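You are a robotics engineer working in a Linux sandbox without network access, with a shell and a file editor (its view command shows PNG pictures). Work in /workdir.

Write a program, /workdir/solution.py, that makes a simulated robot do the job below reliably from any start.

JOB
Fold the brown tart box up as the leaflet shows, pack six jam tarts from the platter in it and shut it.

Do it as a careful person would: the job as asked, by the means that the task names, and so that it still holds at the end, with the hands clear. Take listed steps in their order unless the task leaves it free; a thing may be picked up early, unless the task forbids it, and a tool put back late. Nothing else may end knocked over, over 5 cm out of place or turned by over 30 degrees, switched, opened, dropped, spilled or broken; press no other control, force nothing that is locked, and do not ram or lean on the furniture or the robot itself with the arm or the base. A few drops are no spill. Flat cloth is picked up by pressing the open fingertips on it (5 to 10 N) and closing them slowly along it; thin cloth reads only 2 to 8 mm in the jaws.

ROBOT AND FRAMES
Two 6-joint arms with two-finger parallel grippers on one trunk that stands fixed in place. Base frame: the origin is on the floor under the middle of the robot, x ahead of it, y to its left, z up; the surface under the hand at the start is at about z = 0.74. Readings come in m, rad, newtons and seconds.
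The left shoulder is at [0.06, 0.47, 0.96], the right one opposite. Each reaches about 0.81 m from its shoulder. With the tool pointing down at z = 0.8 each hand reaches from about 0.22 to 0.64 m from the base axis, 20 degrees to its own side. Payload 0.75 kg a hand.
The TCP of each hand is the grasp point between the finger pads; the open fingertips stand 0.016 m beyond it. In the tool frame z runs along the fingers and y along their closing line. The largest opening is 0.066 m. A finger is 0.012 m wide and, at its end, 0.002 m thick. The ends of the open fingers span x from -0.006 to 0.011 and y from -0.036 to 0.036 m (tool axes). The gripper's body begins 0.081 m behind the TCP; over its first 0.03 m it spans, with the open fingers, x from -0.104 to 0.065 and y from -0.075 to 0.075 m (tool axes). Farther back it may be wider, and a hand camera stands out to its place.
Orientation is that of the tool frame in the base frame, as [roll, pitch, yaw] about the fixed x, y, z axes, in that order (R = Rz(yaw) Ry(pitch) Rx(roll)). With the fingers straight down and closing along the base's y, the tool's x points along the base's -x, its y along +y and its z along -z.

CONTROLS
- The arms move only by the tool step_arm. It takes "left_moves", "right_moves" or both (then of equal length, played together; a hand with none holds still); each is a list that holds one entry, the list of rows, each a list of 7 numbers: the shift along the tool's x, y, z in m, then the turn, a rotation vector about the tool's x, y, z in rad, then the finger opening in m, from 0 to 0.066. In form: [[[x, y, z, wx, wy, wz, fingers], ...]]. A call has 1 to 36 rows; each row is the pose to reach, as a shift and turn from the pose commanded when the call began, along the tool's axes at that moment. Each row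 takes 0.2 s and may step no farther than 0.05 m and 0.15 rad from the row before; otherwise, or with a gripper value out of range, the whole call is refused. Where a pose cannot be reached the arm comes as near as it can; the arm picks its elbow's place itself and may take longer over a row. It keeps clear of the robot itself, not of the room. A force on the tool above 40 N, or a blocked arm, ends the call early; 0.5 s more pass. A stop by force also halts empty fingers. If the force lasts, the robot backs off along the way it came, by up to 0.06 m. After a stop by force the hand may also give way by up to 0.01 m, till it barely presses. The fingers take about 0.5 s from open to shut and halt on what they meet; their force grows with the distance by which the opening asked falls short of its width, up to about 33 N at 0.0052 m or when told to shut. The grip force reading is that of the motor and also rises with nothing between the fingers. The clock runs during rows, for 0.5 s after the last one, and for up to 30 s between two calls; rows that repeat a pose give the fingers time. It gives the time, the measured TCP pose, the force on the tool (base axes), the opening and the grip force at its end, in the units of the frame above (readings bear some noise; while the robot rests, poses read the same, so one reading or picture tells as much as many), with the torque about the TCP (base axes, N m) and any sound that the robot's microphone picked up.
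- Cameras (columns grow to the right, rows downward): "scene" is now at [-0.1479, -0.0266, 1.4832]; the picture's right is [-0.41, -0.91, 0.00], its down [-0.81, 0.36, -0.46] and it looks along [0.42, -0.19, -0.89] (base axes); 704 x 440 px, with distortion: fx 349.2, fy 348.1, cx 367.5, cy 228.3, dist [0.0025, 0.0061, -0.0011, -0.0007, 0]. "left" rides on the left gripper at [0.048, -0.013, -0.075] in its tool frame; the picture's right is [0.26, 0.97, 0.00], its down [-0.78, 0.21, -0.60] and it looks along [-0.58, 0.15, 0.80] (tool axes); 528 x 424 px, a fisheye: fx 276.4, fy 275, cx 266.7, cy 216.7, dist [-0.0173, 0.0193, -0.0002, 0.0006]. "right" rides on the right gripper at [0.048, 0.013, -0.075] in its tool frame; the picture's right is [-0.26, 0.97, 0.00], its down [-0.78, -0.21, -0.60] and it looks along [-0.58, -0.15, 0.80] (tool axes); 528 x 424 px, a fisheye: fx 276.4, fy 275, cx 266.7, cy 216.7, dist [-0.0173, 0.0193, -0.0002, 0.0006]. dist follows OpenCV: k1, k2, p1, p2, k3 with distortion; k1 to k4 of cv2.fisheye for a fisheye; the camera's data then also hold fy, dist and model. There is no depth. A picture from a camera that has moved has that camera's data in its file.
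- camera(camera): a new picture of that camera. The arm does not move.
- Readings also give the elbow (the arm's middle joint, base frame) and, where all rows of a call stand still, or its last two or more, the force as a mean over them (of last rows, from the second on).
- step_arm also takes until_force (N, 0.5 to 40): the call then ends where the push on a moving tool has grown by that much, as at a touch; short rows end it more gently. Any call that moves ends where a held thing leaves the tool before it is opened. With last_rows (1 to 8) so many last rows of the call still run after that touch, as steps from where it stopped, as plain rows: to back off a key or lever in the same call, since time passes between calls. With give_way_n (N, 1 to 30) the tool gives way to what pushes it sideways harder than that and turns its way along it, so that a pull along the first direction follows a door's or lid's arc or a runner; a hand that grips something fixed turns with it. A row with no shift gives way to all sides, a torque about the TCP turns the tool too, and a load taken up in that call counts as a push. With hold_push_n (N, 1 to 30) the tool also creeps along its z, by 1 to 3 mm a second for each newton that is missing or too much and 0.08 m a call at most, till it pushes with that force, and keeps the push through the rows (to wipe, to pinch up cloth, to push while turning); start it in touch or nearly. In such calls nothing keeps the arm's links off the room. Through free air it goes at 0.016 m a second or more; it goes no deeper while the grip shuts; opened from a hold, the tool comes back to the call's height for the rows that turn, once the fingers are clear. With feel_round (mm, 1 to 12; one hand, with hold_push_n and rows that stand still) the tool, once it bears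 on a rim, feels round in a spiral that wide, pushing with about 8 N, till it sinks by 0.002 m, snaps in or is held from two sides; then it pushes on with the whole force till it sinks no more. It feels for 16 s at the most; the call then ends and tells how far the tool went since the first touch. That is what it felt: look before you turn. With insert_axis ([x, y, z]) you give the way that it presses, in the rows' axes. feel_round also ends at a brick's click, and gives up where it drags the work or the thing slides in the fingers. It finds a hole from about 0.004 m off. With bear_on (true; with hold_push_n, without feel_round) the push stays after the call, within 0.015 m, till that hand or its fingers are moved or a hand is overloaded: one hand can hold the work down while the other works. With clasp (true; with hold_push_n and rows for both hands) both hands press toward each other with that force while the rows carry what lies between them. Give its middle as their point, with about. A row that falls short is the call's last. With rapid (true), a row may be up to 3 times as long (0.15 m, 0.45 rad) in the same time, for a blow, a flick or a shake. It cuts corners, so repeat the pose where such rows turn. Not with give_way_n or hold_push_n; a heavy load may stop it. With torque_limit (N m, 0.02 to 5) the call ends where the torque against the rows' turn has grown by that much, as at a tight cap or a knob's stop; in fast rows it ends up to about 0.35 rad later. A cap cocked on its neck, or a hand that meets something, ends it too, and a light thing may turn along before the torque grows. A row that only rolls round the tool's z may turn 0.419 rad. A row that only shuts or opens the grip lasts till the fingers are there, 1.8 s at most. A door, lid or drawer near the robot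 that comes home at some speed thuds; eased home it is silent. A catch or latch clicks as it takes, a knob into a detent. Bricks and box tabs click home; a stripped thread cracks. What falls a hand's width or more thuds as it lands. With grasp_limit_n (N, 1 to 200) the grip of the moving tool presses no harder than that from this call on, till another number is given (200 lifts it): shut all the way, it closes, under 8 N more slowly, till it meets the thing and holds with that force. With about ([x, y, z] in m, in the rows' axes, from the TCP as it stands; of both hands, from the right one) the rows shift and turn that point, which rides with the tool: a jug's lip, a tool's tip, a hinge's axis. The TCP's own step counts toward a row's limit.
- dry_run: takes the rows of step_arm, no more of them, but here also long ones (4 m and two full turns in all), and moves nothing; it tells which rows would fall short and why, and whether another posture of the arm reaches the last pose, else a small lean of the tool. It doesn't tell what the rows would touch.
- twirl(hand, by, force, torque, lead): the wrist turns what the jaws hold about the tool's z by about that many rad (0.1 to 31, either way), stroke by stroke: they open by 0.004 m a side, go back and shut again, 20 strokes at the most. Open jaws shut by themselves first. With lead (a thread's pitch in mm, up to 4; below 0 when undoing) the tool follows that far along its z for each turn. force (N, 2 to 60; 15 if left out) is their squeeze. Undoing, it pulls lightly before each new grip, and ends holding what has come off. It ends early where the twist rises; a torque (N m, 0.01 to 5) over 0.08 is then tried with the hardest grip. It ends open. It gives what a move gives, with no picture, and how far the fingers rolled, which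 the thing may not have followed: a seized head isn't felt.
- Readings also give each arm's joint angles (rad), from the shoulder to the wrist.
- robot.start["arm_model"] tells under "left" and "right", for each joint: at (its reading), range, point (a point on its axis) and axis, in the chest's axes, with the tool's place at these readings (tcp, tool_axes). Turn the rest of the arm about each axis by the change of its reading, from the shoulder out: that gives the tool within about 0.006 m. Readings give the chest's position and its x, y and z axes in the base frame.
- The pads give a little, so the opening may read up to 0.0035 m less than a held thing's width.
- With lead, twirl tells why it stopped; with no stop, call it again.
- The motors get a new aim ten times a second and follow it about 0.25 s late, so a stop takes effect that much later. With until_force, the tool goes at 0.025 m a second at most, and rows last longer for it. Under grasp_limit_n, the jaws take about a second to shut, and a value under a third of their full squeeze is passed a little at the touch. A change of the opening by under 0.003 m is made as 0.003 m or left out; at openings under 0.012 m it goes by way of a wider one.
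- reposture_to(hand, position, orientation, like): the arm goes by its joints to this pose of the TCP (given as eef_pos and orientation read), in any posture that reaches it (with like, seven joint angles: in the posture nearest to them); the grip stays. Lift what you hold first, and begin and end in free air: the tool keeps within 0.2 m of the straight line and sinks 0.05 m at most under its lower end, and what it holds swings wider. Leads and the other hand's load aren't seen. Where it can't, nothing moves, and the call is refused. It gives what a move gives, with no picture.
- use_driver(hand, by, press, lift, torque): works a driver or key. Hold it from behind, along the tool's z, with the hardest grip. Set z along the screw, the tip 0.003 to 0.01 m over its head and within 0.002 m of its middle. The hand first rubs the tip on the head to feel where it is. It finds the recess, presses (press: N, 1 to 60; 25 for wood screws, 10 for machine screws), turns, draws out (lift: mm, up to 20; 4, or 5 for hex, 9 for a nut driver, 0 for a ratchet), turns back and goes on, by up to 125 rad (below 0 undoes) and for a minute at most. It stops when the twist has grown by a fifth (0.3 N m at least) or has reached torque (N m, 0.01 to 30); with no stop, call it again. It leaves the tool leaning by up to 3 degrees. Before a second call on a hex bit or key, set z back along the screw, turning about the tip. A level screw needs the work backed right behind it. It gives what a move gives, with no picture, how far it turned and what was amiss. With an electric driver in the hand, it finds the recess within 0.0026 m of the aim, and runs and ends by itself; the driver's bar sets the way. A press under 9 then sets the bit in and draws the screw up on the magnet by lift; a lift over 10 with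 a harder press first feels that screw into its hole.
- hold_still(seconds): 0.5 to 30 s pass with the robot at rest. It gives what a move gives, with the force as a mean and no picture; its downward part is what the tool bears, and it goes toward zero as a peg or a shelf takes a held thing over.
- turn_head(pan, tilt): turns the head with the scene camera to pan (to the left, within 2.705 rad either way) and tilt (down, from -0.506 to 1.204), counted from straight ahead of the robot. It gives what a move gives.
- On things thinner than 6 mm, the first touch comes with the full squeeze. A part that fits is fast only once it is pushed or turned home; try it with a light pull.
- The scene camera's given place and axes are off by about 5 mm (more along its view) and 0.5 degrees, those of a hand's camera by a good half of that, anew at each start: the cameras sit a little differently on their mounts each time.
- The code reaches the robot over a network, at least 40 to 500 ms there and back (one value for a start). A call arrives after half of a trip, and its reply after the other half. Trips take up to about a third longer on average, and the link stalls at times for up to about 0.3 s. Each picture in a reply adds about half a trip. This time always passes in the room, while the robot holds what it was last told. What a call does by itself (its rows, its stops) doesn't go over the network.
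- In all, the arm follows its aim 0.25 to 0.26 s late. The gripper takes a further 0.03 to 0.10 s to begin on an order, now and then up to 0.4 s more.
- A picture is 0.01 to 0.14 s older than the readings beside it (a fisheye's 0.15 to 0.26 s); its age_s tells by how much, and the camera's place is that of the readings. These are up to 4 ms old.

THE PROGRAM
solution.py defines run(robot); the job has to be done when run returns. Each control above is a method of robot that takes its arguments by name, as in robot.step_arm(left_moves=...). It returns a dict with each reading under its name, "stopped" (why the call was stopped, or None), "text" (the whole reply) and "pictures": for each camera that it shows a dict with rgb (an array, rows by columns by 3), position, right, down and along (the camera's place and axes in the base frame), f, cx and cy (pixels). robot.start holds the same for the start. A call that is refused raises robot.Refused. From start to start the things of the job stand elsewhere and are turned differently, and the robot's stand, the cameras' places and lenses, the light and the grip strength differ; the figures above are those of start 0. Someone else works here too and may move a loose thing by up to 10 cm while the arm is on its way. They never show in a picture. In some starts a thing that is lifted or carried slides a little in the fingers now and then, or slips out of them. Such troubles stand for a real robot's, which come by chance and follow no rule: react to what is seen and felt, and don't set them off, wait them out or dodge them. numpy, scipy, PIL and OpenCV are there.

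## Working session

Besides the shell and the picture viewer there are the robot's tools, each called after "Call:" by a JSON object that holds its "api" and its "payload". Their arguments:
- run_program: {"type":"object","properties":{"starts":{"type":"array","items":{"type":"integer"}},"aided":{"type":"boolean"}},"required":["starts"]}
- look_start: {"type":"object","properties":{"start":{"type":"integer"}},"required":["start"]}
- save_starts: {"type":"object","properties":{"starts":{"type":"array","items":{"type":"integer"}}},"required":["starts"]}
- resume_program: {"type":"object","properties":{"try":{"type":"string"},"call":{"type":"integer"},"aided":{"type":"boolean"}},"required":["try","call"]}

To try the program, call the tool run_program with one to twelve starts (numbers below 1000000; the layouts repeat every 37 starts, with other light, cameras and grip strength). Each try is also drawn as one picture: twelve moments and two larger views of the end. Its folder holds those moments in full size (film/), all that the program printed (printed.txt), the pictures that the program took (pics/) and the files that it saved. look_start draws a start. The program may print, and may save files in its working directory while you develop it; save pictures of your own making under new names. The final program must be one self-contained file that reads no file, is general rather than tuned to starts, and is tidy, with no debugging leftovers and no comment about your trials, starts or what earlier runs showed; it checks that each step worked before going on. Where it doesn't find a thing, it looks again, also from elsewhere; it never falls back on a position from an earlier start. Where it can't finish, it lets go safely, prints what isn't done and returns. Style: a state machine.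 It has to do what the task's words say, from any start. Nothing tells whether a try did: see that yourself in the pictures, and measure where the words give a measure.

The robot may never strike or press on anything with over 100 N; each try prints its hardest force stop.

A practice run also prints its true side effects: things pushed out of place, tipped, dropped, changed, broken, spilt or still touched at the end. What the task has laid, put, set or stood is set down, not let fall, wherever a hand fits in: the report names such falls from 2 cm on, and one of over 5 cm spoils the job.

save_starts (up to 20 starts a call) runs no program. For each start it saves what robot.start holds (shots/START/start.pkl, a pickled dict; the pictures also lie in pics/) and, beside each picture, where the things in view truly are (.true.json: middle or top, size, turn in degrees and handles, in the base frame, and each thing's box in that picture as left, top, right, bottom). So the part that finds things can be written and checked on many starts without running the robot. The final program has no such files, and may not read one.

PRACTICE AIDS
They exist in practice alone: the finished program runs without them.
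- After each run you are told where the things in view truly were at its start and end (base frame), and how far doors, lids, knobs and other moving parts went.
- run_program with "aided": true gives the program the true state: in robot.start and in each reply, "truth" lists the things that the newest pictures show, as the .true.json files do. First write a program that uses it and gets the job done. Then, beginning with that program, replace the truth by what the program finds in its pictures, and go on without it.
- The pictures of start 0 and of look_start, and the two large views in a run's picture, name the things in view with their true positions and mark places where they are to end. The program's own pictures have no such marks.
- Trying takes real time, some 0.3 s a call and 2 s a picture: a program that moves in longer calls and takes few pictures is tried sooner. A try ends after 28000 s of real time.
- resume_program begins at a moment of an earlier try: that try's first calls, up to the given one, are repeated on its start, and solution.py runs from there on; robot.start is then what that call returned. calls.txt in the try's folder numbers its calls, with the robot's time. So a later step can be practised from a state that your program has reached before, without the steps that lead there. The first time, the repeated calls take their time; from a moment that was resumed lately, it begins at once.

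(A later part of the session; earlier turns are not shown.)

```bash
cd /workdir; cat dev/p1_geometry.py dev/p2_box.py dev/p4_motion.py
```

```text
import copy
import itertools

import cv2
import numpy as np
from scipy.ndimage import map_coordinates
from scipy.spatial import cKDTree
from scipy.spatial.transform import Rotation

# ---------------------------------------------------------------- geometry

MM = 0.001
DEG = np.pi / 180
EX, EY, EZ = np.eye(3)
TABLE_Z = 0.74


def unit(v):
    v = np.asarray(v, float)
    return v / (np.linalg.norm(v, axis=-1, keepdims=True) + 1e-12)


def cross(a, b):
    a, b = np.asarray(a), np.asarray(b)
    return a[..., [1, 2, 0]] * b[..., [2, 0, 1]] - a[..., [2, 0, 1]] * b[..., [1, 2, 0]]


def rot(vector):
    return cv2.Rodrigues(np.asarray(vector, float))[0]


def rotvec(matrix):
    return Rotation.from_matrix(matrix).as_rotvec()


def rot_y(a):
    c, s = np.cos(a), np.sin(a)
    return np.array([[c, 0, s], [0, 1.0, 0], [-s, 0, c]])


def rot_z(a):
    c, s = np.cos(a), np.sin(a)
    return np.array([[c, -s, 0], [s, c, 0], [0, 0, 1.0]])


def wrap(angle, period=2 * np.pi):
    return (angle + period / 2) % period - period / 2


def tool_axes(along, closing):
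    """Tool orientation with the fingers along one vector, closing along another."""
    z = unit(along)
    y = unit(closing - z * (z @ closing))
    return np.column_stack([cross(y, z), y, z])


DOWN = tool_axes(-EZ, EY)

# ---------------------------------------------------------------- arm kinematics

HANDS = ("left", "right")
SIDE = {"left": 1.0, "right": -1.0}
OTHER = {"left": "right", "right": "left"}
JOINT_MIN = np.array([-3.05, -1.81, 0.30, -3.05, -1.83, -3.05])
JOINT_MAX = np.array([3.05, 1.22, 3.10, 3.05, 2.19, 3.05])
UPPER_ARM = np.array([0.0595, 0.0, 0.3])
FOREARM = 0.3
WRIST_TO_TCP = 0.1998


def shoulder(hand):
    return np.array([0.06, 0.47 * SIDE[hand], 0.96])


def chain(hand, q):
    """TCP position and axes, then a point on each joint's axis and that axis."""
    k, top = -SIDE[hand], shoulder(hand)
    r0 = rot_z(k * q[0])
    r2 = r0 @ rot_y(q[1] + q[2])
    elbow = top + r0 @ rot_y(q[1]) @ UPPER_ARM
    wrist = elbow + r2[:, 2] * FOREARM
    r3 = r2 @ rot_z(k * q[3])
    r5 = r3 @ rot_y(q[4]) @ rot_z(k * q[5])
    points = np.array([top, top, elbow, wrist, wrist, wrist])
    axes = np.array([k * EZ, r0[:, 1], r0[:, 1], k * r2[:, 2], r3[:, 1], k * r5[:, 2]])
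    return wrist + r5[:, 2] * WRIST_TO_TCP, r5, points, axes


def forward(hand, q):
    return chain(hand, q)[:2]


def inverse(hand, position, axes, like=None):
    """Joint angles for a pose, with the wrist posture nearest to `like`."""
    k = -SIDE[hand]
    w = position - axes[:, 2] * WRIST_TO_TCP - shoulder(hand)
    a, crank = np.linalg.norm(UPPER_ARM), np.arctan2(UPPER_ARM[0], UPPER_ARM[2])
    bend = np.arccos(np.clip((w @ w - a * a - FOREARM ** 2) / (2 * a * FOREARM), -1, 1))
    yaw = np.arctan2(w[1], w[0])
    q1 = (np.arctan2(np.hypot(w[0], w[1]), w[2]) - crank
          - np.arctan2(FOREARM * np.sin(bend), a + FOREARM * np.cos(bend)))
    q2 = bend + crank
    m = (rot_z(yaw) @ rot_y(q1 + q2)).T @ axes
    options = [np.array([k * yaw, q1, q2, k * np.arctan2(s * m[1, 2], s * m[0, 2]),
                         s * np.arccos(np.clip(m[2, 2], -1, 1)),
                         k * np.arctan2(s * m[2, 1], -s * m[2, 0])]) for s in (1, -1)]
    if like is None:
        return min(options, key=lambda q: abs(q[3]))
    return min((like + wrap(q - like) for q in options), key=lambda q: abs(q - like).sum())


def joint_margin(q):
    return min((q - JOINT_MIN).min(), (JOINT_MAX - q).min())


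def gravity_torque(hand, q):
    """Rough torque of the links' weight about each joint."""
    _, axes, points, joint_axes = chain(hand, q)
    masses = ((0.8, (points[1] + points[2]) / 2, 2), (0.9, 0.4 * points[2] + 0.6 * points[3], 3),
              (0.9, points[3] + 0.09 * axes[:, 2], 6))
    torque = np.zeros(6)
    for mass, centre, joints in masses:
        torque[:joints] += (cross(centre - points, -9.8 * mass * EZ) * joint_axes).sum(1)[:joints]
    return torque

# ---------------------------------------------------------------- the box
# Box frame: origin in the middle of the floor panel, halfway through the card;
# y points to the front wall, z up.  "Far" is the +x side, "near" the -x side.

HALF_CARD = 1.5 * MM
SIDE_X, EAR_Y, FRONT_Y, TOP_Y, INNER_Y = 96.5, 98.2, 101.7, 144.7, 151.5
BACK_Y, LID_Y, FLAP_Y, WING_X = -101.6, -145.0, -338.5, 91.8


class Panel:
    """A stiff piece of the blank.  The outline is in mm, as it lies flat."""

    def __init__(self, parent, pivot, axis, outline, creases):
        self.parent = parent
        self.pivot = np.array([*pivot, 0.0]) * MM
        self.axis = np.array([*axis, 0.0])
        self.outline = np.array(outline, float) * MM
        self.creases = creases          # sides of the outline that are not cut edges


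def make_panels():
    def both(half):
        return half + [(-x, y) for x, y in reversed(half)]

    panels = {
        "floor": Panel(None, (0, 0), (1, 0), both([(SIDE_X, FRONT_Y), (SIDE_X, BACK_Y)]), (0, 1, 2, 3)),
        "front": Panel("floor", (0, FRONT_Y), (1, 0), both([(98.5, TOP_Y), (98.5, FRONT_Y)]), (1, 3)),
        "top": Panel("front", (0, TOP_Y), (1, 0), both([(94, INNER_Y), (94, TOP_Y)]), (1, 3)),
        "inner": Panel("top", (0, INNER_Y), (1, 0), both(
            [(37, 192.8), (39, 195.8), (67, 195.8), (69, 192.8), (91.3, 192.8), (94, INNER_Y)]), (5,)),
        "back": Panel("floor", (0, BACK_Y), (-1, 0), both([(SIDE_X, BACK_Y), (SIDE_X, LID_Y)]), (1, 3)),
        "lid": Panel("back", (0, LID_Y), (-1, 0), both([(WING_X, LID_Y), (WING_X, FLAP_Y)]), (0, 1, 2, 3)),
        "flap": Panel("lid", (0, FLAP_Y), (-1, 0), both([(87.6, FLAP_Y), (75.6, -373.8)]), (3,)),
    }
    for name, s in (("far", 1), ("near", -1)):
        def half(parent, pivot, axis, outline, creases):
            return Panel(parent, (s * pivot[0], pivot[1]), axis, [(s * x, y) for x, y in outline], creases)

        side = name + " side"
        panels[side] = half("floor", (SIDE_X, 0), (0, -s), [
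            (SIDE_X, EAR_Y), (140, EAR_Y), (140, -EAR_Y), (SIDE_X, -EAR_Y)], (0, 2, 3))
        panels[name + " front ear"] = half(side, (119, EAR_Y), (1, 0), [
            (100, EAR_Y), (100, 154.3), (128, 154.3), (138.1, 134.3), (138.1, EAR_Y)], (4,))
        panels[name + " back ear"] = half(side, (119, -EAR_Y), (-1, 0), [
            (100, -EAR_Y), (100, -149.6), (128, -149.6), (138.1, -129.4), (138.1, -EAR_Y)], (4,))
        panels[name + " wing"] = half("lid", (WING_X, -240), (0, -s), [
            (WING_X, -151), (102.4, -154.5), (111.9, -162.9), (127.3, -189), (127.3, -318.7),
            (WING_X, -333)], (5,))
    return panels


PANELS = make_panels()
NAMES = list(PANELS)
FOLDS = NAMES[1:]
SLOTS = [np.array([(s * 35, 92.8), (s * 71.5, 92.8), (s * 71.5, 97.2), (s * 35, 97.2)]) * MM for s in (1, -1)]


def panel_poses(origin, axes, angles):
    """For each panel the (R, t) that takes its flat coordinates to the base frame."""
    poses = {"floor": (axes, origin)}
    for name in FOLDS:
        panel = PANELS[name]
        r, t = poses[panel.parent]
        turn = rot(panel.axis * angles.get(name, 0.0))
        poses[name] = (r @ turn, t + r @ (panel.pivot - turn @ panel.pivot))
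    return poses


def inside(outline, points, margin=0.0):
    """Which 2-D points lie within the convex hull of an outline, by at least a margin."""
    hull = cv2.convexHull(outline.astype(np.float32))[:, 0].astype(float)
    along = unit(np.roll(hull, -1, 0) - hull)
    inward = along[:, ::-1] * [-1, 1]
    return (points @ inward.T - (hull * inward).sum(1) > margin).all(1)


def sample_cut_edges():
    """Points along all cut edges: panel, edge number, flat position and outward normal."""
    rings = [(name, p.outline, p.creases, 1) for name, p in PANELS.items()]
    rings += [("floor", slot, (), -1) for slot in SLOTS]
    rows, edge = [], 0
    for name, outline, creases, sense in rings:
        following = np.roll(outline, -1, 0)
        sense *= np.sign((outline[:, 0] * following[:, 1] - outline[:, 1] * following[:, 0]).sum())
        for i, (a, b) in enumerate(zip(outline, following)):
            length = np.linalg.norm(b - a)
            if i in creases or length < 4.2 * MM:
                continue
            normal = sense * unit(b - a)[::-1] * [1, -1]
            count = max(1, int(length / (4 * MM)))
            rows += [(NAMES.index(name), edge, *(a + (b - a) * (k + 0.5) / count), 0, *normal, 0)
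                     for k in range(count)]
            edge += 1
    rows = np.array(rows)
    return rows[:, 0].astype(int), rows[:, 1].astype(int), rows[:, 2:5], rows[:, 5:8]


EDGE_PANEL, EDGE_NUMBER, EDGE_POINT, EDGE_NORMAL = sample_cut_edges()


def first_hit(poses, eye, directions):
    """For rays from the eye: the distance to the nearest panel's face, and that panel."""
    best, which = np.full(len(directions), np.inf), np.full(len(directions), -1)
    for i, name in enumerate(NAMES):
        r, t = poses[name]
        start, d = (eye - t) @ r, directions @ r
        with np.errstate(divide="ignore", invalid="ignore"):
            reach = (np.sign(start[2]) * HALF_CARD - start[2]) / d[:, 2]
            spot = start[:2] + d[:, :2] * reach[:, None]
            hit = (reach > 0) & (reach < best) & inside(PANELS[name].outline, spot)
            if name == "floor":
                hit &= ~inside(SLOTS[0], spot) & ~inside(SLOTS[1], spot)
        best[hit], which[hit] = reach[hit], i
    return best, which

# ---------------------------------------------------------------- moving the arms

OPEN = 0.066
TIP = 0.016                                 # the fingertips beyond the TCP
SAG = np.array([0, 0.145, 0.13, 0.65, 0.5, 0]) * DEG            # per N m of weight
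GIVE = np.array([0.6, 0.145, 0.13, 0.65, 0.5, 2.5]) * DEG       # per N m of load
PLAY = np.array([0.3, 0.22, 0.28, 0.13, 0.12, 0.28]) * DEG      # half the dead band of friction
PLAY_BY_LOAD = np.array([0, 0.065, 0.05, 0, 0, 0]) * DEG
MOST_ROWS = 36


class Trouble(Exception):
    """A step didn't work."""


def follow(hand, q, poses):
    """The joints for poses in a row, from a posture on; None where one is out of reach."""
    result = []
    for position, axes in poses:
        q = inverse(hand, position, axes, q)
        if joint_margin(q) < 0:
            return None
        result.append(q)
    return result


def line(start, end, step=0.03, turn=0.1):
    """Poses along a straight line between two poses, without the first."""
    (p0, r0), (p1, r1) = start, end
    spin = rotvec(r0.T @ r1)
    count = max(1, int(np.ceil(max(np.linalg.norm(p1 - p0) / step, np.linalg.norm(spin) / turn) - 1e-6)))
    return [(p0 + (p1 - p0) * k / count, r0 @ rot(spin * k / count)) for k in range(1, count + 1)]


def swing(hand, start, end):
    """Joints along a straight line between two postures, without the first."""
    poses = [forward(hand, start + (end - start) * t) for t in np.linspace(0, 1, 13)]
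    pace = max(max(np.linalg.norm(b[0] - a[0]) / 0.042, np.linalg.norm(rotvec(a[1].T @ b[1])) / 0.13)
               for a, b in zip(poses, poses[1:]))
    count = max(1, int(np.ceil(max(12 * pace, abs(end - start).max() / 0.2))))
    return [start + (end - start) * k / count for k in range(1, count + 1)]


class Arm:
    """What is known of one arm: readings, the pose it aims at, and the command that gets it there."""

    def __init__(self, hand, estimate, reply):
        self.hand, self.estimate = hand, estimate
        self.read(reply)
        self.grip = OPEN
        self.slack = np.zeros(6)        # where the joints stand in their dead bands
        self.bias = np.zeros(6)         # what the model of sag and friction misses here
        self.aim = self.joints.copy()
        self.command = self.joints - SAG * gravity_torque(hand, self.joints)

    def read(self, reply):
        hand = self.hand
        self.tool_reading = (np.array(reply[hand + "_eef_pos"]),
                             Rotation.from_euler("xyz", reply[hand + "_orientation"]).as_matrix())
        rough = np.delete(reply[hand + "_joint angles"], 2)
        fine = inverse(hand, *self.tool_reading, rough)
        self.joints = fine if abs(fine - rough).max() < 0.005 else rough
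        self.force = np.array(reply.get(hand + "_mean force", reply[hand + "_ft_force"]))
        self.torque = np.array(reply[hand + "_torque"])
        self.width = reply[hand + "_grip_width"]
        self.squeeze = reply[hand + "_gripper_force"]

    @property
    def true_joints(self):
        return self.estimate.true_joints(self.hand, self.joints)

    @property
    def pose(self):
        """Where the TCP truly is."""
        return forward(self.hand, self.true_joints)

    @property
    def aimed_joints(self):
        return self.estimate.true_joints(self.hand, self.aim)

    @property
    def aimed_pose(self):
        return forward(self.hand, self.aimed_joints)

    def restart(self):
        """After a stop the robot takes the place it has got to as its command."""
        self.aim, self.slack = self.joints.copy(), np.zeros(6)
        self.command = self.joints - SAG * gravity_torque(self.hand, self.joints) + self.bias

    def commands(self, path):
        """Commands, with sag and friction made up for, for a list of (true joints, opening, push)."""
        result, last = [], self.command
        for q, grip, push in path:
            aim = self.estimate.reading_for(self.hand, q)
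            load = gravity_torque(self.hand, aim)
            band = PLAY + PLAY_BY_LOAD * abs(load)
            if np.isscalar(push) and push:
                self.slack *= 0.7
            else:
                self.slack = np.clip(self.slack + 8 * (aim - self.aim), -band, band)
            self.bias *= np.exp(-abs(aim - self.aim).max() / 0.8)
            self.aim, self.grip = aim, self.grip if grip is None else float(np.clip(grip, 0, OPEN))
            tcp, tool, points, joint_axes = chain(self.hand, q)
            effort = cross(joint_axes, tcp + TIP * tool[:, 2] - points) @ (-push * EZ if np.isscalar(push) else push)
            command = aim - SAG * load + GIVE * effort + self.slack + self.bias
            (p0, r0), (p1, r1) = forward(self.hand, last), forward(self.hand, command)
            count = int(max(np.linalg.norm(p1 - p0) / 0.046, np.linalg.norm(rotvec(r0.T @ r1)) / 0.14)) + 1
            result += [(last + (command - last) * k / count, self.grip) for k in range(1, count + 1)]
            last = command
        return result

    def correct(self):
        """Learns from how far the joints are off their aims; only for an arm that touches nothing."""
        error = self.aim - self.joints
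        band = PLAY + PLAY_BY_LOAD * abs(gravity_torque(self.hand, self.aim))
        off = abs(error) > np.array([0.05, 0.05, 0.07, 0.15, 0.12, 0.25]) * DEG
        onward = self.slack * np.sign(error) > 0.8 * band
        self.bias = np.clip(self.bias + off * error * np.where(onward, 1.0, 0.5), -1.5 * DEG, 1.5 * DEG)
        self.slack = np.where(off, np.sign(error) * band, self.slack)

    def rows(self, commands):
        position, axes = forward(self.hand, self.command)
        result = []
        for q, grip in commands:
            p, r = forward(self.hand, q)
            result.append([*map(float, axes.T @ (p - position)), *map(float, rotvec(axes.T @ r)), grip])
        self.command = commands[-1][0]
        return [result]


class Rig:
    """The robot: both arms, the cameras and the estimate that they feed."""

    def __init__(self, robot):
        self.robot = robot
        self.estimate = Estimate()
        self.arms = {hand: Arm(hand, self.estimate, robot.start) for hand in HANDS}
        self.heard = ""

    def take(self, reply):
        for arm in self.arms.values():
            arm.read(reply)
        self.reply = reply
        self.heard += reply["text"]
        return reply

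    def play(self, paths, rest=0, **options):
        """Plays paths of one or both hands together.  Returns why the robot stopped, if it did."""
        paths = {hand: self.arms[hand].commands(path + path[-1:] * rest) for hand, path in paths.items()}
        length = max(len(path) for path in paths.values())
        paths = {hand: path + path[-1:] * (length - len(path)) for hand, path in paths.items()}
        first = 0
        while first < length:
            count = self.rows_that_fit(paths, first, length)
            moves = {hand + "_moves": self.arms[hand].rows(path[first:first + count])
                     for hand, path in paths.items()}
            reply = self.take(self.robot.step_arm(**moves, **options))
            if reply["stopped"] or "out of reach" in reply["text"]:
                for hand in HANDS if reply["stopped"] else paths:
                    self.arms[hand].restart()
                return reply["stopped"] or "out of reach"
            first += count
        return None

    @staticmethod
    def rows_that_fit(paths, first, length):
        count = min(MOST_ROWS, length - first)
        for hand, path in paths.items():
            start = forward(hand, path[first][0])[1]
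            for k in range(count):
                if np.linalg.norm(rotvec(start.T @ forward(hand, path[first + k][0])[1])) > 2.5:
                    count = k
                    break
        return count

    def settle(self, hand, within=0.8 * MM, tries=4):
        """Brings a free hand to its aim."""
        arm = self.arms[hand]
        for _ in range(tries):
            if np.linalg.norm(arm.pose[0] - arm.aimed_pose[0]) < within:
                return
            arm.correct()
            if self.play({hand: [(arm.aimed_joints, None, 0)]}, rest=1):
                return

    def reposture(self, hand, q):
        """Goes to a posture by the joints, which also makes the command known exactly."""
        arm = self.arms[hand]
        arm.bias[:] = 0
        command = arm.commands([(q, None, 0)])[-1][0]
        position, axes = forward(hand, command)
        self.take(self.robot.reposture_to(
            hand=hand, position=position.tolist(), like=np.insert(command, 2, 0).tolist(),
            orientation=Rotation.from_matrix(axes).as_euler("xyz").tolist()))
        arm.command = command

    def picture(self, camera):
        data = self.robot.camera(camera=camera)["pictures"][camera]
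        if camera == "scene":
            picture = Picture(camera, data)
        else:
            arm = self.arms[camera]
            picture = Picture(camera, data, arm.joints, arm.tool_reading)
        self.estimate.place_camera(picture)
        return picture
```

```bash
cd /workdir; cat dev/p3_vision.py dev/p5_room.py
```

```text
# ---------------------------------------------------------------- pictures

class Picture:
    """One picture with its lens, and the maps that edges are looked for in."""

    def __init__(self, camera, data, joints=None, tool=None):
        self.camera, self.joints = camera, joints
        self.rgb = np.asarray(data["rgb"])
        self.focal = np.array([data["f"], data["fy"]])
        self.centre = np.array([data["cx"], data["cy"]])
        self.dist = np.asarray(data["dist"], float)
        self.fisheye = data["model"] == "fisheye"
        self.eye = np.asarray(data["position"], float)
        u, _, vt = np.linalg.svd(np.column_stack([data["right"], data["down"], data["along"]]))
        self.axes = u @ vt
        if tool is None:
            self.mount = (self.eye, self.axes)
        else:
            self.mount = (tool[1].T @ (self.eye - tool[0]), tool[1].T @ self.axes)
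        smooth = cv2.GaussianBlur(self.rgb.astype(np.float32), (0, 0), 0.7) + 6
        self.light = np.log(smooth[..., :2].mean(2))
        self.warmth = np.log(smooth[..., 0] / smooth[..., 1])
        dark = (smooth.max(2) < 0.42 * np.percentile(smooth.max(2), 85)).astype(np.uint8)
        dark = cv2.morphologyEx(dark, cv2.MORPH_OPEN, np.ones((5, 5), np.uint8))
        self.clear = 1.0 - cv2.dilate(dark, np.ones((5, 5), np.uint8))

    def project(self, points):
        c = (np.asarray(points, float) - self.eye) @ self.axes
        d = self.dist
        if self.fisheye:
            r = np.hypot(c[..., 0], c[..., 1]) + 1e-12
            angle = np.minimum(np.arctan2(r, c[..., 2]), 1.6)
            a2 = angle ** 2
            xy = c[..., :2] * (angle * (1 + a2 * (d[0] + a2 * (d[1] + a2 * (d[2] + a2 * d[3])))) / r)[..., None]
        else:
            x, y = np.moveaxis(c[..., :2] / np.maximum(c[..., 2:], 1e-3), -1, 0)
            r2 = x * x + y * y
            k = 1 + r2 * (d[0] + r2 * (d[1] + r2 * d[4]))
            xy = np.stack([x * k + 2 * d[2] * x * y + d[3] * (r2 + 2 * x * x),
                           y * k + d[2] * (r2 + 2 * y * y) + 2 * d[3] * x * y], -1)
        return xy * self.focal + self.centre

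    def rays(self, pixels):
        matrix = np.array([[self.focal[0], 0, self.centre[0]], [0, self.focal[1], self.centre[1]], [0, 0, 1]])
        undistort = cv2.fisheye.undistortPoints if self.fisheye else cv2.undistortPoints
        flat = undistort(np.asarray(pixels, float).reshape(-1, 1, 2), matrix, self.dist).reshape(-1, 2)
        return unit(np.c_[flat, np.ones(len(flat))] @ self.axes.T)

    def plan_view(self, layer, xs, ys, z):
        """A map of the picture as seen from straight above; rows follow xs, columns ys."""
        grid = np.stack([*np.meshgrid(xs, ys, indexing="ij"), np.full((len(xs), len(ys)), z)], -1)
        pixels = self.project(grid).astype(np.float32)
        return cv2.remap(layer, pixels[..., 0], pixels[..., 1], cv2.INTER_LINEAR)


def read_map(layer, pixels):
    return map_coordinates(layer, [pixels[..., 1], pixels[..., 0]], order=1, cval=0.0)


def find_flat_blank(picture):
    """Place and turn of the flat blank, by matching its outline; and how well it matches."""
    step = 4 * MM
    xs, ys = np.arange(-0.1, 1.1, step), np.arange(-1.1, 0.8, step)
    seen = picture.plan_view(picture.clear.astype(np.float32), xs, ys, TABLE_Z) > 0.99
    warmth = picture.plan_view(picture.warmth, xs, ys, TABLE_Z)
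    light = picture.plan_view(picture.light, xs, ys, TABLE_Z)
    bench = seen & ((xs > 0.25) & (xs < 0.65))[:, None] & (abs(ys + 0.15) < 0.55)
    table_warmth = np.percentile(warmth[bench], 25)
    table = seen & (warmth < table_warmth + 0.12)
    card = seen & (abs(warmth - table_warmth - 0.32) < 0.17) & (light > np.median(light[table & bench]) - 0.25)
    evidence = (card.astype(np.float32) - table)
    best, size = (-np.inf, None, None), 104
    for yaw in np.arange(-180, 180, 3) * DEG:
        shape = np.zeros((2 * size + 1, 2 * size + 1), np.uint8)
        for panel in PANELS.values():
            corners = (panel.outline @ rot_z(yaw)[:2, :2].T / step + size)[:, ::-1]
            cv2.fillPoly(shape, [np.round(corners * 8).astype(np.int32)], 1, shift=3)
        pattern = 2.0 * shape - cv2.dilate(shape, np.ones((11, 11), np.uint8))
        score = cv2.filter2D(evidence, -1, (pattern / abs(pattern).sum()).astype(np.float32),
                             borderType=cv2.BORDER_CONSTANT)
        i, j = np.unravel_index(score.argmax(), score.shape)
        if score[i, j] > best[0]:
            best = (float(score[i, j]), np.array([xs[i], ys[j]]), yaw)
    return best


# ---------------------------------------------------------------- the estimate

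SCENE = slice(0, 6)
OFFSETS = {"left": slice(6, 12), "right": slice(20, 26)}
FLEX = {"left": slice(12, 14), "right": slice(26, 28)}
MOUNT = {"left": slice(14, 20), "right": slice(28, 34)}
BOX = slice(34, 40)
ANGLE = {name: 40 + i for i, name in enumerate(FOLDS)}
STATES = 40 + len(FOLDS)
# The outline of a finger's end as the hand's camera sees it: tool x and z, in the plane of its pad.
FINGER_BESIDE_CAMERA = np.array([(19.2, -11.5), (9.3, 16.2), (-1.0, 16.3), (-2.4, 2.8)]) * MM
FINGER_ACROSS = np.array([(14.6, -1.3), (9.3, 16.2), (-1.0, 16.3), (-3.7, 4.1)]) * MM


class Estimate:
    """A Kalman filter over the cameras' and joints' errors, the box's pose and its folds."""

    def __init__(self):
        self.x = np.zeros(STATES)
        spread = np.full(STATES, 1e-4)
        spread[SCENE] = [6 * MM] * 3 + [0.6 * DEG] * 3
        for hand in HANDS:
            spread[OFFSETS[hand]] = np.array([1.5, 1, 1, 4, 2, 2]) * DEG
            spread[FLEX[hand]] = 0.05 * DEG
            self.x[FLEX[hand]] = np.array([0.01, -0.12]) * DEG
            spread[MOUNT[hand]] = [2.5 * MM] * 3 + [0.3 * DEG] * 3
        self.cov = np.diag(spread ** 2)
        self.x[BOX][2] = TABLE_Z + HALF_CARD

    # -- the arms and cameras

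    def joint_error(self, hand, q):
        error = self.x[OFFSETS[hand]].copy()
        error[1:3] += self.x[FLEX[hand]] * gravity_torque(hand, q)[1:3]
        return error

    def true_joints(self, hand, reading):
        return reading + self.joint_error(hand, reading)

    def reading_for(self, hand, q):
        return q - self.joint_error(hand, q - self.x[OFFSETS[hand]])

    def place_camera(self, picture, jitter=np.zeros(6)):
        """Sets the picture's true pose; returns how its shift and turn follow the states."""
        follow = np.zeros((6, STATES))
        eye, axes = picture.mount
        if picture.camera == "scene":
            eye, axes = eye + self.x[SCENE][:3], rot(self.x[SCENE][3:]) @ axes
            follow[:, SCENE] = np.eye(6)
        else:
            hand = picture.camera
            tcp, tool, points, joint_axes = chain(hand, self.true_joints(hand, picture.joints))
            mount = self.x[MOUNT[hand]]
            eye, axes = tcp + tool @ (eye + mount[:3]), tool @ rot(mount[3:]) @ axes
            jacobian = np.r_[cross(joint_axes, eye - points).T, joint_axes.T]
            follow[:, OFFSETS[hand]] = jacobian
            follow[:, FLEX[hand]] = (jacobian * gravity_torque(hand, picture.joints))[:, 1:3]
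            follow[:, MOUNT[hand]] = np.kron(np.eye(2), tool)
        picture.eye, picture.axes = eye + jitter[:3], rot(jitter[3:]) @ axes
        return follow

    def fit_fingers(self, picture, width):
        """Learns how a hand's camera sits from where it sees the fingertips."""
        hand, mount = picture.camera, MOUNT[picture.camera]
        found = 0
        for side, outline in ((-SIDE[hand], FINGER_BESIDE_CAMERA), (SIDE[hand], FINGER_ACROSS)):
            corners = np.insert(outline, 1, side * width / 2, axis=1)

            def seen(error):
                picture.eye, picture.axes = picture.mount[0] + error[:3], rot(error[3:]) @ picture.mount[1]
                return picture.project(corners)

            pixels = seen(self.x[mount])
            along = np.linspace(0.1, 0.9, 9)[:, None]
            points = np.concatenate([a + (b - a) * along for a, b in zip(pixels, pixels[1:])])
            normals = np.repeat(unit(np.diff(pixels, axis=0))[:, ::-1] * [1, -1], len(along), axis=0)
            normals *= np.sign(((points - (pixels[0] + pixels[3]) / 2) * normals).sum(1))[:, None]
            shift, score = np.zeros(2), 0
            for reach, step, layer, most in ((28, 1, picture.light, 0.7), (1.5, 0.15, np.exp(picture.light), 255)):
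                grid = shift + np.array(list(itertools.product(np.arange(-reach, reach + step / 2, step), repeat=2)))
                spots = points + grid[:, None]
                scores = np.clip(read_map(layer, spots + step ** 0.2 * 1.4 * normals)
                                 - read_map(layer, spots - step ** 0.2 * 1.4 * normals), 0, most).mean(1)
                shift, score = grid[scores.argmax()], score or scores.max()
            if score < 0.55:
                continue
            jacobian = np.zeros((2, STATES))
            jacobian[:, mount] = np.column_stack([(seen(self.x[mount] + 1e-5 * e) - pixels)[1:3].mean(0) / 1e-5
                                                  for e in np.eye(6)])
            gain = self.cov @ jacobian.T @ np.linalg.inv(jacobian @ self.cov @ jacobian.T + 0.7 ** 2 * np.eye(2))
            self.x += gain @ shift
            self.cov -= gain @ jacobian @ self.cov
            found += 1
        self.place_camera(picture)
        return found

    # -- the box

    @property
    def origin(self):
        return self.x[BOX][:3].copy()

    @property
    def yaw(self):
        return self.x[BOX][5]

    @property
    def axes(self):
        return rot([*self.x[BOX][3:5], 0]) @ rot_z(self.yaw)

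    def angle(self, fold):
        return self.x[ANGLE[fold]]

    def poses(self, **angles):
        return panel_poses(self.origin, self.axes, {name: self.angle(name) for name in FOLDS})

    def forget(self, index, value, spread):
        self.x[index] = value
        self.cov[index, :] = self.cov[:, index] = 0
        self.cov[index, index] = spread ** 2

    def put_box(self, xy, yaw, spread, turn_spread):
        for k, value, s in ((0, xy[0], spread), (1, xy[1], spread), (5, yaw, turn_spread)):
            self.forget(BOX.start + k, value, s)

    def loosen_box(self, shift, turn):
        for k, s in ((0, shift), (1, shift), (5, turn)):
            self.cov[BOX.start + k, BOX.start + k] += s * s

    # -- fitting the model to a picture

    def visible_edges(self, picture):
        """The model's cut-edge points that the picture should show."""
        poses = self.poses()
        turn = np.array([poses[name][0] for name in NAMES])[EDGE_PANEL]
        shift = np.array([poses[name][1] for name in NAMES])[EDGE_PANEL]
        points = np.einsum("nij,nj->ni", turn, EDGE_POINT) + shift
        outward = np.einsum("nij,nj->ni", turn, EDGE_NORMAL)
        face = turn[:, :, 2] * np.sign(((picture.eye - points) * turn[:, :, 2]).sum(1))[:, None]
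        points = points + face * HALF_CARD
        distance = np.linalg.norm(points - picture.eye, axis=1)
        pixels = picture.project(points)
        normal = unit(picture.project(points + cross(outward, face) * MM) - pixels)[:, ::-1] * [1, -1]
        scale = ((picture.project(points + outward * MM) - pixels) * normal).sum(1)
        normal *= np.sign(scale)[:, None]
        rim = ((picture.project(points - 2 * face * HALF_CARD) - pixels) * normal).sum(1)
        seen = (read_map(picture.clear, pixels) > 0.99) & (abs(scale) > 0.15 * picture.focal[0] * MM / distance)
        seen &= first_hit(poses, picture.eye, unit(points - picture.eye))[0] > distance - 2 * MM
        index = np.flatnonzero(seen)
        beyond = picture.rays(pixels[index] + normal[index] * (np.maximum(rim[index], 0) + 3)[:, None]) \
            if len(index) else np.zeros((0, 3))
        behind = first_hit(poses, picture.eye, beyond)[1]
        return dict(index=index, points=points[index], pixels=pixels[index], normal=normal[index],
                    rim=rim[index], behind=behind, distance=distance[index])

    def edge_jacobian(self, picture, edges, follow):
        """How far each edge point moves along its normal, in pixels, per state and per jitter."""
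        points, poses = edges["points"], self.poses()
        base = picture.project(points)
        slope = np.stack([((picture.project(points + 1e-5 * e) - base) * edges["normal"]).sum(1) / 1e-5
                          for e in np.eye(3)], 1)
        by_camera = -np.c_[slope, cross(points - picture.eye, slope)]
        jacobian = by_camera @ follow
        jacobian[:, BOX] = np.c_[slope, cross(points - self.origin, slope)]
        for i, name in enumerate(NAMES):
            rows = EDGE_PANEL[edges["index"]] == i
            while name != "floor":
                (r, t), panel = poses[name], PANELS[name]
                jacobian[rows, ANGLE[name]] = cross(points[rows] - t - r @ panel.pivot, slope[rows]) @ r @ panel.axis
                name = panel.parent
        return np.c_[jacobian, by_camera]

    @staticmethod
    def edge_strength(picture, edges, offsets):
        """How much the picture looks like each edge point, at offsets along its normal."""
        normal = edges["normal"][:, None]
        pixels = edges["pixels"][:, None] + normal * offsets[..., None]

        def drop(layer, before, after):
            return read_map(layer, pixels - before * normal) - read_map(layer, pixels + after * normal)

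        rim = np.clip(edges["rim"], 0, 12)[:, None, None]
        cooler = drop(picture.warmth, 1.2, 1.2 + rim)
        darker = drop(picture.light, 1.0, 1.0)
        over_table = np.where(edges["rim"][:, None] > 1.2, np.minimum(cooler, 0.8 * darker), cooler) / 0.2
        over_card = np.where(edges["rim"][:, None] > 0.8, darker, abs(darker)) / 0.3
        strength = np.where(edges["behind"][:, None] < 0, over_table, over_card)
        clear = np.minimum(read_map(picture.clear, pixels - 2 * normal), read_map(picture.clear, pixels + 2 * normal))
        return np.maximum(strength, 0) * (clear > 0.99)

    def fit(self, picture, least=0.5, rounds=8):
        """Updates the estimate from a picture that shows at least that share of the model's edges."""
        jitter_spread = np.array([0.5 * MM] * 3 + [0.15 * DEG] * 3) * (0.3 if picture.camera == "scene" else 1)
        prior_x = np.r_[self.x, np.zeros(6)]
        prior = np.zeros((STATES + 6, STATES + 6))
        prior[:STATES, :STATES], prior[STATES:, STATES:] = self.cov, np.diag(jitter_spread ** 2)
        prior_information = np.linalg.inv(prior)
        x, cov, share = prior_x.copy(), prior, 0.0
        for k in range(rounds):
            follow = self.place_camera(picture, x[STATES:])
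            edges = self.visible_edges(picture)
            if len(edges["index"]) < 12:
                break
            jacobian = self.edge_jacobian(picture, edges, follow)
            expected = np.sqrt(((jacobian @ prior) * jacobian).sum(1))
            window = np.clip(np.minimum(2.5 * expected, 60) * 0.55 ** k, 2.5, None)
            offsets = np.linspace(-1, 1, int(np.clip(4 * window.max(), 21, 161)))[None] * window[:, None]
            strength = self.edge_strength(picture, edges, offsets)
            best = (np.minimum(strength, 0.8) + 0.2 * strength - 0.3 * (offsets / window[:, None]) ** 2).argmax(1)
            rows = np.arange(len(best))
            found = (strength[rows, best] > 0.3) & (best > 0) & (best < offsets.shape[1] - 1)
            miss = offsets[rows, best]
            numbers = EDGE_NUMBER[edges["index"]]
            noise = np.hypot(0.3, 0.3 * MM * picture.focal[0] / edges["distance"])
            weight = found / noise ** 2 / np.maximum(1, np.bincount(numbers, found)[numbers] / 4)
            step = np.zeros(len(x))
            for _ in range(4):
                robust = weight / (1 + ((miss - jacobian @ step) / (0.35 * window)) ** 2) ** 2
                information = prior_information + jacobian.T @ (jacobian * robust[:, None])
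                step = np.linalg.solve(information, jacobian.T @ (robust * miss) + prior_information @ (prior_x - x))
            x, cov = x + step, np.linalg.inv(information)
            self.x = x[:STATES].copy()
            picture.matched = found & (abs(miss - jacobian @ step) < 1.5)
            picture.edges, share = edges, picture.matched.mean()
        if share < least:
            x, cov = prior_x, prior
        self.x = x[:STATES].copy()
        self.cov = (cov[:STATES, :STATES] + cov[:STATES, :STATES].T) / 2
        self.place_camera(picture, x[STATES:])
        return share

# ---------------------------------------------------------------- keeping clear

def lattice(low, high, spacing=25):
    """Points (m) over the faces of a block that is given in mm."""
    ticks = [np.linspace(a, b, int(abs(b - a) / spacing) + 2) for a, b in zip(low, high)]
    points = np.array(list(itertools.product(*ticks)))
    return points[((points == low) | (points == high)).any(1)] * MM


HAND_BODY = np.vstack([lattice((-21, -76, -99), (28, 76, -76)), lattice((-40, -28, -135), (10, 28, -99), 40),
                       lattice((-115, -22, -135), (-62, 22, -95)), lattice((42, -23, -92), (63, 23, -71), 50),
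                       lattice((-25, -30, -215), (25, 30, -160), 60)])
FINGER = np.array([(x0 + (x1 - x0) * t, y0 + (y1 - y0) * t, 16.2 - 68.2 * t) for t in np.linspace(0, 1, 5)
                   for x0, x1 in ((-1, -29), (9.3, 26)) for y0, y1 in ((0, 4), (3, 26))]) * MM
TIP_CENTRE = np.array([4.15, 0, 16.2]) * MM
LINK_RADIUS = 0.035


def hand_points(position, axes, width):
    finger = FINGER + [0, width / 2, 0]
    return position + np.vstack([finger, finger * [1, -1, 1], HAND_BODY]) @ axes.T


def arm_points(hand, q, width):
    """Points over the hand and along the links, and how thick the arm is at each."""
    position, axes, joints, _ = chain(hand, q)
    links = np.vstack([np.linspace(joints[1], joints[2], 5)[2:], np.linspace(joints[2], joints[3], 8)])
    points = np.vstack([hand_points(position, axes, width), links])
    return points, LINK_RADIUS * (np.arange(len(points)) >= len(points) - len(links))


class Block:
    """An obstacle."""

    def __init__(self, centre, axes, half):
        self.centre, self.axes, self.half = np.asarray(centre, float), axes, np.asarray(half, float)

    def distance(self, points):
        beyond = abs((points - self.centre) @ self.axes) - self.half
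        return np.linalg.norm(np.maximum(beyond, 0), axis=-1) + np.minimum(beyond.max(-1), 0)


TABLE = Block((0, 0, TABLE_Z - 0.5), np.eye(3), (2, 2, 0.5))
SHOULDER_PLATE = Block((-0.115, 0, 0.832), np.eye(3), (0.3, 0.65, 0.013))


def box_blocks(poses):
    blocks = []
    for name, (r, t) in poses.items():
        low, high = PANELS[name].outline.min(0), PANELS[name].outline.max(0)
        blocks.append(Block(t + r @ [*(low + high) / 2, 0], r, [*(high - low) / 2, HALF_CARD]))
    return blocks


def clearance(hand, postures, width, blocks, other=None):
    """For each posture, how near the arm comes to the blocks and to the points of the other arm."""
    arms = [arm_points(hand, q, width) for q in postures]
    points, thick = np.array([a[0] for a in arms]), arms[0][1]
    gaps = np.min([block.distance(points) for block in blocks], axis=0)
    if other is not None:
        apart, nearest = cKDTree(other[0]).query(points)
        gaps = np.minimum(gaps, apart - other[1][nearest] - 0.012)
    return (gaps - thick).min(1)


def wrist_postures(q):
    """A posture and the one with the wrist flipped that has the same pose."""
    return [q, np.r_[q[:3], wrap(q[3] + np.pi), -q[4], wrap(q[5] + np.pi)]]


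def find_route(hand, start, goal, width, blocks, other):
    """A free way between two postures: direct, or drawn back or raised at the ends, or by way of a rest pose."""
    def lead_outs(q):
        position, axes = forward(hand, q)
        ways = [[]]
        for shift in (-0.05 * axes[:, 2], 0.07 * EZ, 0.07 * EZ - 0.05 * axes[:, 2], 0.16 * EZ,
                      0.14 * EZ - 0.08 * unit((position - shoulder(hand)) * [1, 1, 0])):
            way = follow(hand, q, line((position, axes), (position + shift, axes), 0.04))
            if way is not None and abs(np.diff([q] + way, axis=0)).max() < 0.5:
                ways.append(way)
        return ways

    ends = clearance(hand, [start, goal], width, blocks, other)
    high = [inverse(hand, np.array([x, SIDE[hand] * y, 1.06]), DOWN) for x, y in ((0.33, 0.4), (0.3, 0.2))]
    routes = []
    for out, back, via in itertools.product(lead_outs(start), lead_outs(goal), [None] + high):
        a, b = ([start] + out)[-1], ([goal] + back)[-1]
        stops = [a, b] if via is None else [a, np.r_[via[:3], (a[3] + b[3]) / 2, via[4], (a[5] + b[5]) / 2], b]
        length = len(out) + len(back) + 9 * abs(np.diff(stops, axis=0)).max(1).sum()
        routes.append((length, out, stops, ([goal] + back)[-2::-1] if back else []))
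    for _, out, stops, back in sorted(routes, key=lambda route: route[0]):
        route = out + [q for a, b in zip(stops, stops[1:]) for q in swing(hand, a, b)] + back
        steps = np.arange(len(route))
        needed = np.minimum(0.03, np.minimum(ends[0] + 0.004 * steps, ends[1] + 0.004 * steps[::-1]) - 0.002)
        if (clearance(hand, route, width, blocks, other) > needed).all():
            return route
    raise Trouble(f"the {hand} hand finds no free way")
```

```bash
cd /workdir; cat dev/p6_work.py dev/p7_scene.py dev/ex.py dev/dbg.py dev/lib.py
```

```text
# ---------------------------------------------------------------- working on the box
# A hold is a place of the hand in the box's frame: in mm, with z counted from the table.

PIN = 32            # the push that pins the card to the table; friction in the joints takes about 12 N of it
FIRM = 200          # the hardest grip


class Hold:
    def __init__(self, point, along, closing, width, finger=0, grip=None, push=0):
        """`point` is the end of the pad ahead (1) or behind (-1) along `closing`, or the middle (0)."""
        self.axes = tool_axes(along, closing)
        self.middle = (np.asarray(point, float) - finger * width / 2 * self.axes[:, 1]) * MM
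        self.width = width * MM
        self.grip = self.width if grip is None else grip * MM
        self.push = push

    def pose(self, frame, turned):
        axes = frame[1] @ self.axes * [turned, turned, 1]
        return frame[0] + frame[1] @ self.middle - axes @ TIP_CENTRE, axes

    def moved(self, shift):
        hold = copy.copy(self)
        hold.middle = self.middle + np.asarray(shift) * MM
        return hold

    def swung(self, pivot, turn):
        """The hold turned by a rotation vector about a point."""
        hold, pivot = copy.copy(self), np.asarray(pivot) * MM
        hold.axes, hold.middle = rot(turn) @ self.axes, pivot + rot(turn) @ (self.middle - pivot)
        return hold

    def pushing(self, push):
        hold = copy.copy(self)
        hold.push = push
        return hold

    def drawn_back(self, distance):
        return self.moved(-distance * self.axes[:, 2])


class Seam:
    """The upright plane across a crease that lies on the table: u runs outward from the crease."""

    def __init__(self, x, y, out):
        self.origin, self.out = np.array([x, y, 0.0]), np.asarray(out, float)

    def point(self, u, z):
        return self.origin + u * self.out + z * EZ

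    def toward(self, angle):
        return np.cos(angle * DEG) * self.out + np.sin(angle * DEG) * EZ

    def hold(self, u, z, lean, width, finger=-1, **options):
        """The inner fingertip at (u, z), with the hand leaning inward."""
        return Hold(self.point(u, z), self.toward(lean - 90), self.toward(lean), width, finger, **options)

    def on_flap(self, angle, radius, width, **options):
        """The fingers along the faces of the flap, with their ends at a radius from the crease."""
        return Hold(self.point(0, 1.5) + radius * self.toward(angle), -self.toward(angle),
                    self.toward(angle - 90), width, **options)


def steps(start, end, size):
    """Even steps from one value to another, without the first."""
    return np.linspace(start, end, int(np.ceil(abs(end - start) / size - 1e-9)) + 1)[1:] if end != start else [end]


def table_frame(xy, yaw):
    return np.array([*xy[:2], TABLE_Z]), rot_z(yaw)


def best_posture(hand, holds, frame, blocks, other=None, near=None, ways=(1, -1)):
    """The way round and posture in which a hand gets through the holds best: (score, turned, joints)."""
    best = None
    for turned in ways:
        poses = [hold.pose(frame, turned) for hold in holds]
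        if max(np.linalg.norm(p - WRIST_TO_TCP * r[:, 2] - shoulder(hand)) for p, r in poses) > 0.597:
            continue
        poses = poses[:1] + [pose for a, b in zip(poses, poses[1:]) for pose in line(a, b, 0.06, 0.18)]
        for q in wrist_postures(inverse(hand, *poses[0])):
            path = follow(hand, q, poses)
            if path is None or (np.array(path)[:, 4] * np.sign(q[4])).min() < 0.22:
                continue
            slack = min(map(joint_margin, path))
            gap = clearance(hand, path, max(hold.width for hold in holds), blocks, other).min()
            if slack > 0.03 and gap > 0.012:
                score = min(slack, 0.3) + 10 * min(gap, 0.035) - 0.1 * abs(np.array(path)[:, 3]).max()
                score -= 0 if near is None else 0.04 * abs(q - near).max()
                if best is None or score > best[0]:
                    best = (score, turned, q)
    return best


class Work:
    """One hand at one job on the box."""

    def __init__(self, scene, hand, holds, ways=(1, -1)):
        self.scene, self.rig, self.hand = scene, scene.rig, hand
        self.arm = self.rig.arms[hand]
        self.frame = scene.frame
        best = best_posture(hand, holds, self.frame, scene.obstacles, scene.other_arm(hand), self.arm.aimed_joints, ways)
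        if best is None:
            raise Trouble(f"the {hand} hand can't work where the box stands")
        _, self.turned, self.posture = best

    @property
    def width(self):
        return self.arm.width / MM

    def fingertip(self, finger=0):
        """Where the end of a pad truly is, in the box's frame."""
        position, axes = self.arm.pose
        tip = position + axes @ (TIP_CENTRE + finger * self.turned * self.arm.width / 2 * EY)
        return (tip - self.frame[0]) @ self.frame[1] / MM

    def approach(self, hold, look=True):
        """Travels to a hold in free air, and looks at the box from there."""
        goal = inverse(self.hand, *hold.pose(self.frame, self.turned), self.posture)
        self.scene.travel(self.hand, goal, hold.grip)
        if look:
            self.scene.check_box(self.hand)
            self.frame = self.scene.frame

    def path(self, holds, step=0.025):
        poses, extras, last = [], [], self.arm.aimed_pose
        for hold in holds:
            poses += line(last, hold.pose(self.frame, self.turned), step, 0.12)
            push = hold.push if np.isscalar(hold.push) else self.frame[1] @ hold.push
            extras += [(hold.grip, push)] * (len(poses) - len(extras))
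            last = poses[-1]
        joints = follow(self.hand, self.arm.aimed_joints, poses)
        if joints is None:
            raise Trouble(f"the {self.hand} hand can't reach its work")
        return [(q, *extra) for q, extra in zip(joints, extras)]

    def do(self, holds, squeeze=FIRM, rest=0, step=0.025):
        """Goes through the holds.  Returns False if it stopped because a held thing left the fingers."""
        stopped = self.rig.play({self.hand: self.path(holds, step)}, rest, grasp_limit_n=squeeze)
        if stopped and "left the tool" not in stopped:
            raise Trouble(f"the {self.hand} hand was stopped ({stopped})")
        return not stopped

    def arrive(self, hold):
        """Goes to a hold that touches nothing, exactly."""
        self.do([hold], rest=1)
        self.rig.settle(self.hand)
# ---------------------------------------------------------------- what stands on the table

class Scene:
    """The box, the things around it, and the ways between them."""

    def __init__(self, rig):
        self.rig, self.estimate = rig, rig.estimate
        self.things = {}

    @property
    def frame(self):
        return table_frame(self.estimate.origin, self.estimate.yaw)

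    @property
    def obstacles(self):
        return [SHOULDER_PLATE, *self.things.values()]

    def other_arm(self, hand):
        arm = self.rig.arms[OTHER[hand]]
        return arm_points(arm.hand, arm.true_joints, arm.width)

    def travel(self, hand, goal, grip=None):
        arm = self.rig.arms[hand]
        blocks = self.obstacles + [TABLE] + box_blocks(self.estimate.poses())
        route = find_route(hand, arm.aimed_joints, goal, max(arm.width, grip or 0), blocks, self.other_arm(hand))
        stopped = self.rig.play({hand: [(q, grip, 0) for q in route]}, rest=2, grasp_limit_n=FIRM)
        if stopped:
            raise Trouble(f"the {hand} hand was stopped on its way ({stopped})")

    def check_box(self, hand):
        self.estimate.loosen_box(0.004, 0.012)
        picture = self.rig.picture(hand)
        self.estimate.fit(picture)
        return picture
from dbg import *
def cam_pose(hand,eye,target,up):
    s=-SIDE[hand];v=unit([-0.2,-0.15*s,0.9]);d=unit(target-eye)
    A=tool_axes(v,EY);B=tool_axes(d,up);R=B@A.T
    return eye-R@np.array([.048,.013*s,-.075]),R
HOME={h:inverse(h,np.array([.33,.45*SIDE[h],1.05]),DOWN) for h in HANDS}
def calibrate(sc,h,views):
    rig=sc.rig;e=rig.estimate;a=rig.arms[h]
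    for eye,tg,tw in views:
        P,R=cam_pose(h,e.origin+e.axes@eye,e.origin+e.axes@tg,rot_z(tw)@EY)
        sc.travel(h,inverse(h,P,R));p=rig.picture(h);nf=e.fit_fingers(p,a.width);sh=e.fit(p)
        print(nf,round(sh,2),len(p.matched),e.x[OFFSETS[h]]/DEG,e.x[MOUNT[h]][:3]/MM,e.origin/MM,round(e.yaw/DEG,2))
RV=(((0,-.1,.3),(0,-.08,0),0),((-.1,.08,.2),(0,.06,0),.6),((.08,-.0,.17),(0,.04,0),-.6),((-.05,-.25,.2),(0,-.2,0),1.3))
LV=(((0,.28,.24),(0,.08,0),0),((-.06,.22,.2),(0,.1,0),.7),((-.07,.27,.17),(0,.1,0),-.5))
def begin(robot):
    rig=Rig(Spy(robot));sc=Scene(rig);e=rig.estimate
    for h in HANDS: rig.reposture(h,HOME[h])
    p=rig.picture('scene');s,xy,yaw=find_flat_blank(p);e.put_box(xy,yaw,.012,.04);print(s,e.fit(p))
    t=rig.robot.truth['platter'];sc.things['platter']=Block([*t['centre'][:2],.755],rot_z(t['yaw']*DEG),(.085,.135,.02))
    return sc
def guess(sc,fold,deg,sp=10): sc.estimate.forget(ANGLE[fold],deg*DEG,sp*DEG)
def angles(sc): return {k:round(float(sc.estimate.angle(k)/DEG),1) for k in FOLDS if abs(sc.estimate.angle(k))>.005}
def note(w,tag,pic=False):
    a=w.arm;r=w.rig.robot
    if pic: r.camera(camera=w.hand if pic is True else pic)
    print(r.n,'%.0fs'%w.rig.reply['clock'],tag,'in',w.fingertip(-1).round(1),'w %.1f'%w.width,'sq',a.squeeze,'F',(w.frame[1].T@a.force).round(0),truth(r) if pic else '')
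_cb=Scene.check_box
def _check(self,hand):
    p=_cb(self,hand);keep(self.rig,p,'loc');self.last=None
    print('   look',self.rig.robot.n,'%.2f'%(p.matched.mean() if hasattr(p,'matched') else -1),self.estimate.origin[:2]/MM,round(self.estimate.yaw/DEG,1),angles(self),'|',truth(self.rig.robot));return p
Scene.check_box=_check
def attach(sc,hand,hold):
    R=Work.__new__(Work);R.scene,R.rig,R.hand,R.arm,R.frame=sc,sc.rig,hand,sc.rig.arms[hand],sc.frame
    R.turned=1 if (R.arm.pose[1][:,1]@R.frame[1]@hold.axes[:,1])>0 else -1
    R.posture=R.arm.aimed_joints
    return R
from lib import *
import time
class Spy:
    """Wraps the robot: counts calls, keeps truth."""
    def __init__(s,robot,n=0): s._r=robot;s.n=n;s.start=robot.start;s.Refused=robot.Refused;s.truth={};s.note(robot.start)
    def note(s,r):
        for t in r.get('truth') or []: s.truth[t['name'].replace('brown tart box ','')]=t
        s.fresh=[t['name'].replace('brown tart box ','') for t in r.get('truth') or []]
    def __getattr__(s,k):
        f=getattr(s._r,k)
        def g(**a):
            r=f(**a);s.n+=1;s.note(r)
            ex=[l for l in r['text'].split('\n') if any(w in l for w in('sound','click','thud','stopped','reach','heard'))]
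            if ex: print('   !',s.n,k,ex)
            return r
        return g
TN={'left side':'far side','right side':'near side','left front ear':'far front ear','right front ear':'near front ear','left back ear':'far back ear','right back ear':'near back ear','front wall':'front','wall top':'top','inner wall':'inner','back wall':'back','lid':'lid','lid flap':'flap','left lid wing':'far wing','right lid wing':'near wing'}
def truth(spy):
    s=' '.join(f"{TN[k]}={spy.truth[k]['now']:.1f}" for k in spy.fresh if k in TN and abs(spy.truth[k]['now'])>.25)
    if 'brown tart box' in spy.fresh: b=spy.truth['brown tart box'];s+=f" box={b['centre'][:2]} {wrap(b['yaw']-180,360)} tilt {b['tilt']}"
    return s
def save(sc,tag=''):
    rig=sc.rig;spy=rig.robot;rig.robot=None
    pickle.dump(sc,open(f'state_{spy.n}.pkl','wb'));rig.robot=spy
    print(f'== saved {tag} at call {spy.n}')
def restore(robot,run,n):
    sc=pickle.load(open(f'/workdir/runs/{run}/state_{n}.pkl','rb'));sc.rig.robot=Spy(robot,n);return sc
def keep(rig,pic,tag):
    cv2.imwrite(f'o{rig.robot.n:03d}_{tag}.png',overlay(pic)[...,::-1])
def why(hand,holds,frame,blocks,other=None):
    for turned in (1,-1):
        poses=[h.pose(frame,turned) for h in holds]
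        reach=max(np.linalg.norm(p-WRIST_TO_TCP*r[:,2]-shoulder(hand)) for p,r in poses)
        poses=poses[:1]+[pose for a,b in zip(poses,poses[1:]) for pose in line(a,b,.06,.18)]
        for q in wrist_postures(inverse(hand,*poses[0])):
            P=[];qq=q
            for p in poses: qq=inverse(hand,*p,qq);P.append(qq)
            P=np.array(P);m=np.minimum(P-JOINT_MIN,JOINT_MAX-P).min(0)
            print(hand,turned,'reach %.3f'%reach,'q4 %.2f..%.2f'%(P[:,4].min(),P[:,4].max()),'margin',m,'gaps',np.array([clearance(hand,P,max(h.width for h in holds),[b]).min() for b in blocks])/MM,'' if other is None else 'other %.0f'%(clearance(hand,P,.06,[Block((0,0,-9),np.eye(3),(1,1,1))],other).min()/MM))
def load(run,n): return pickle.load(open(f'/workdir/runs/{run}/state_{n}.pkl','rb'))
import glob,pickle,json,sys,os
for _f in sorted(glob.glob('/workdir/dev/p[0-9]*_*.py')): exec(compile(open(_f).read(),_f,'exec'))
np.set_printoptions(precision=2,suppress=True,linewidth=200)
def rpy(o): return Rotation.from_euler('xyz',o).as_matrix()
def overlay(pic,s=2):
    im=cv2.resize(pic.rgb,None,fx=s,fy=s,interpolation=cv2.INTER_CUBIC)
    if hasattr(pic,'edges'):
        for u,m in zip(pic.edges['pixels'],pic.matched): cv2.circle(im,tuple(int(round(a)) for a in (u+.5)*s-.5),1,(0,0,255) if m else (255,0,0),-1)
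    return im
def grid(ims,cols,out='/tmp/m.png'):
    h=max(i.shape[0] for i in ims);w=max(i.shape[1] for i in ims);W=np.zeros((h*((len(ims)+cols-1)//cols),w*cols,3),np.uint8)
    for k,i in enumerate(ims): W[h*(k//cols):h*(k//cols)+i.shape[0],w*(k%cols):w*(k%cols)+i.shape[1]]=i
    cv2.imwrite(out,W[...,::-1])
```

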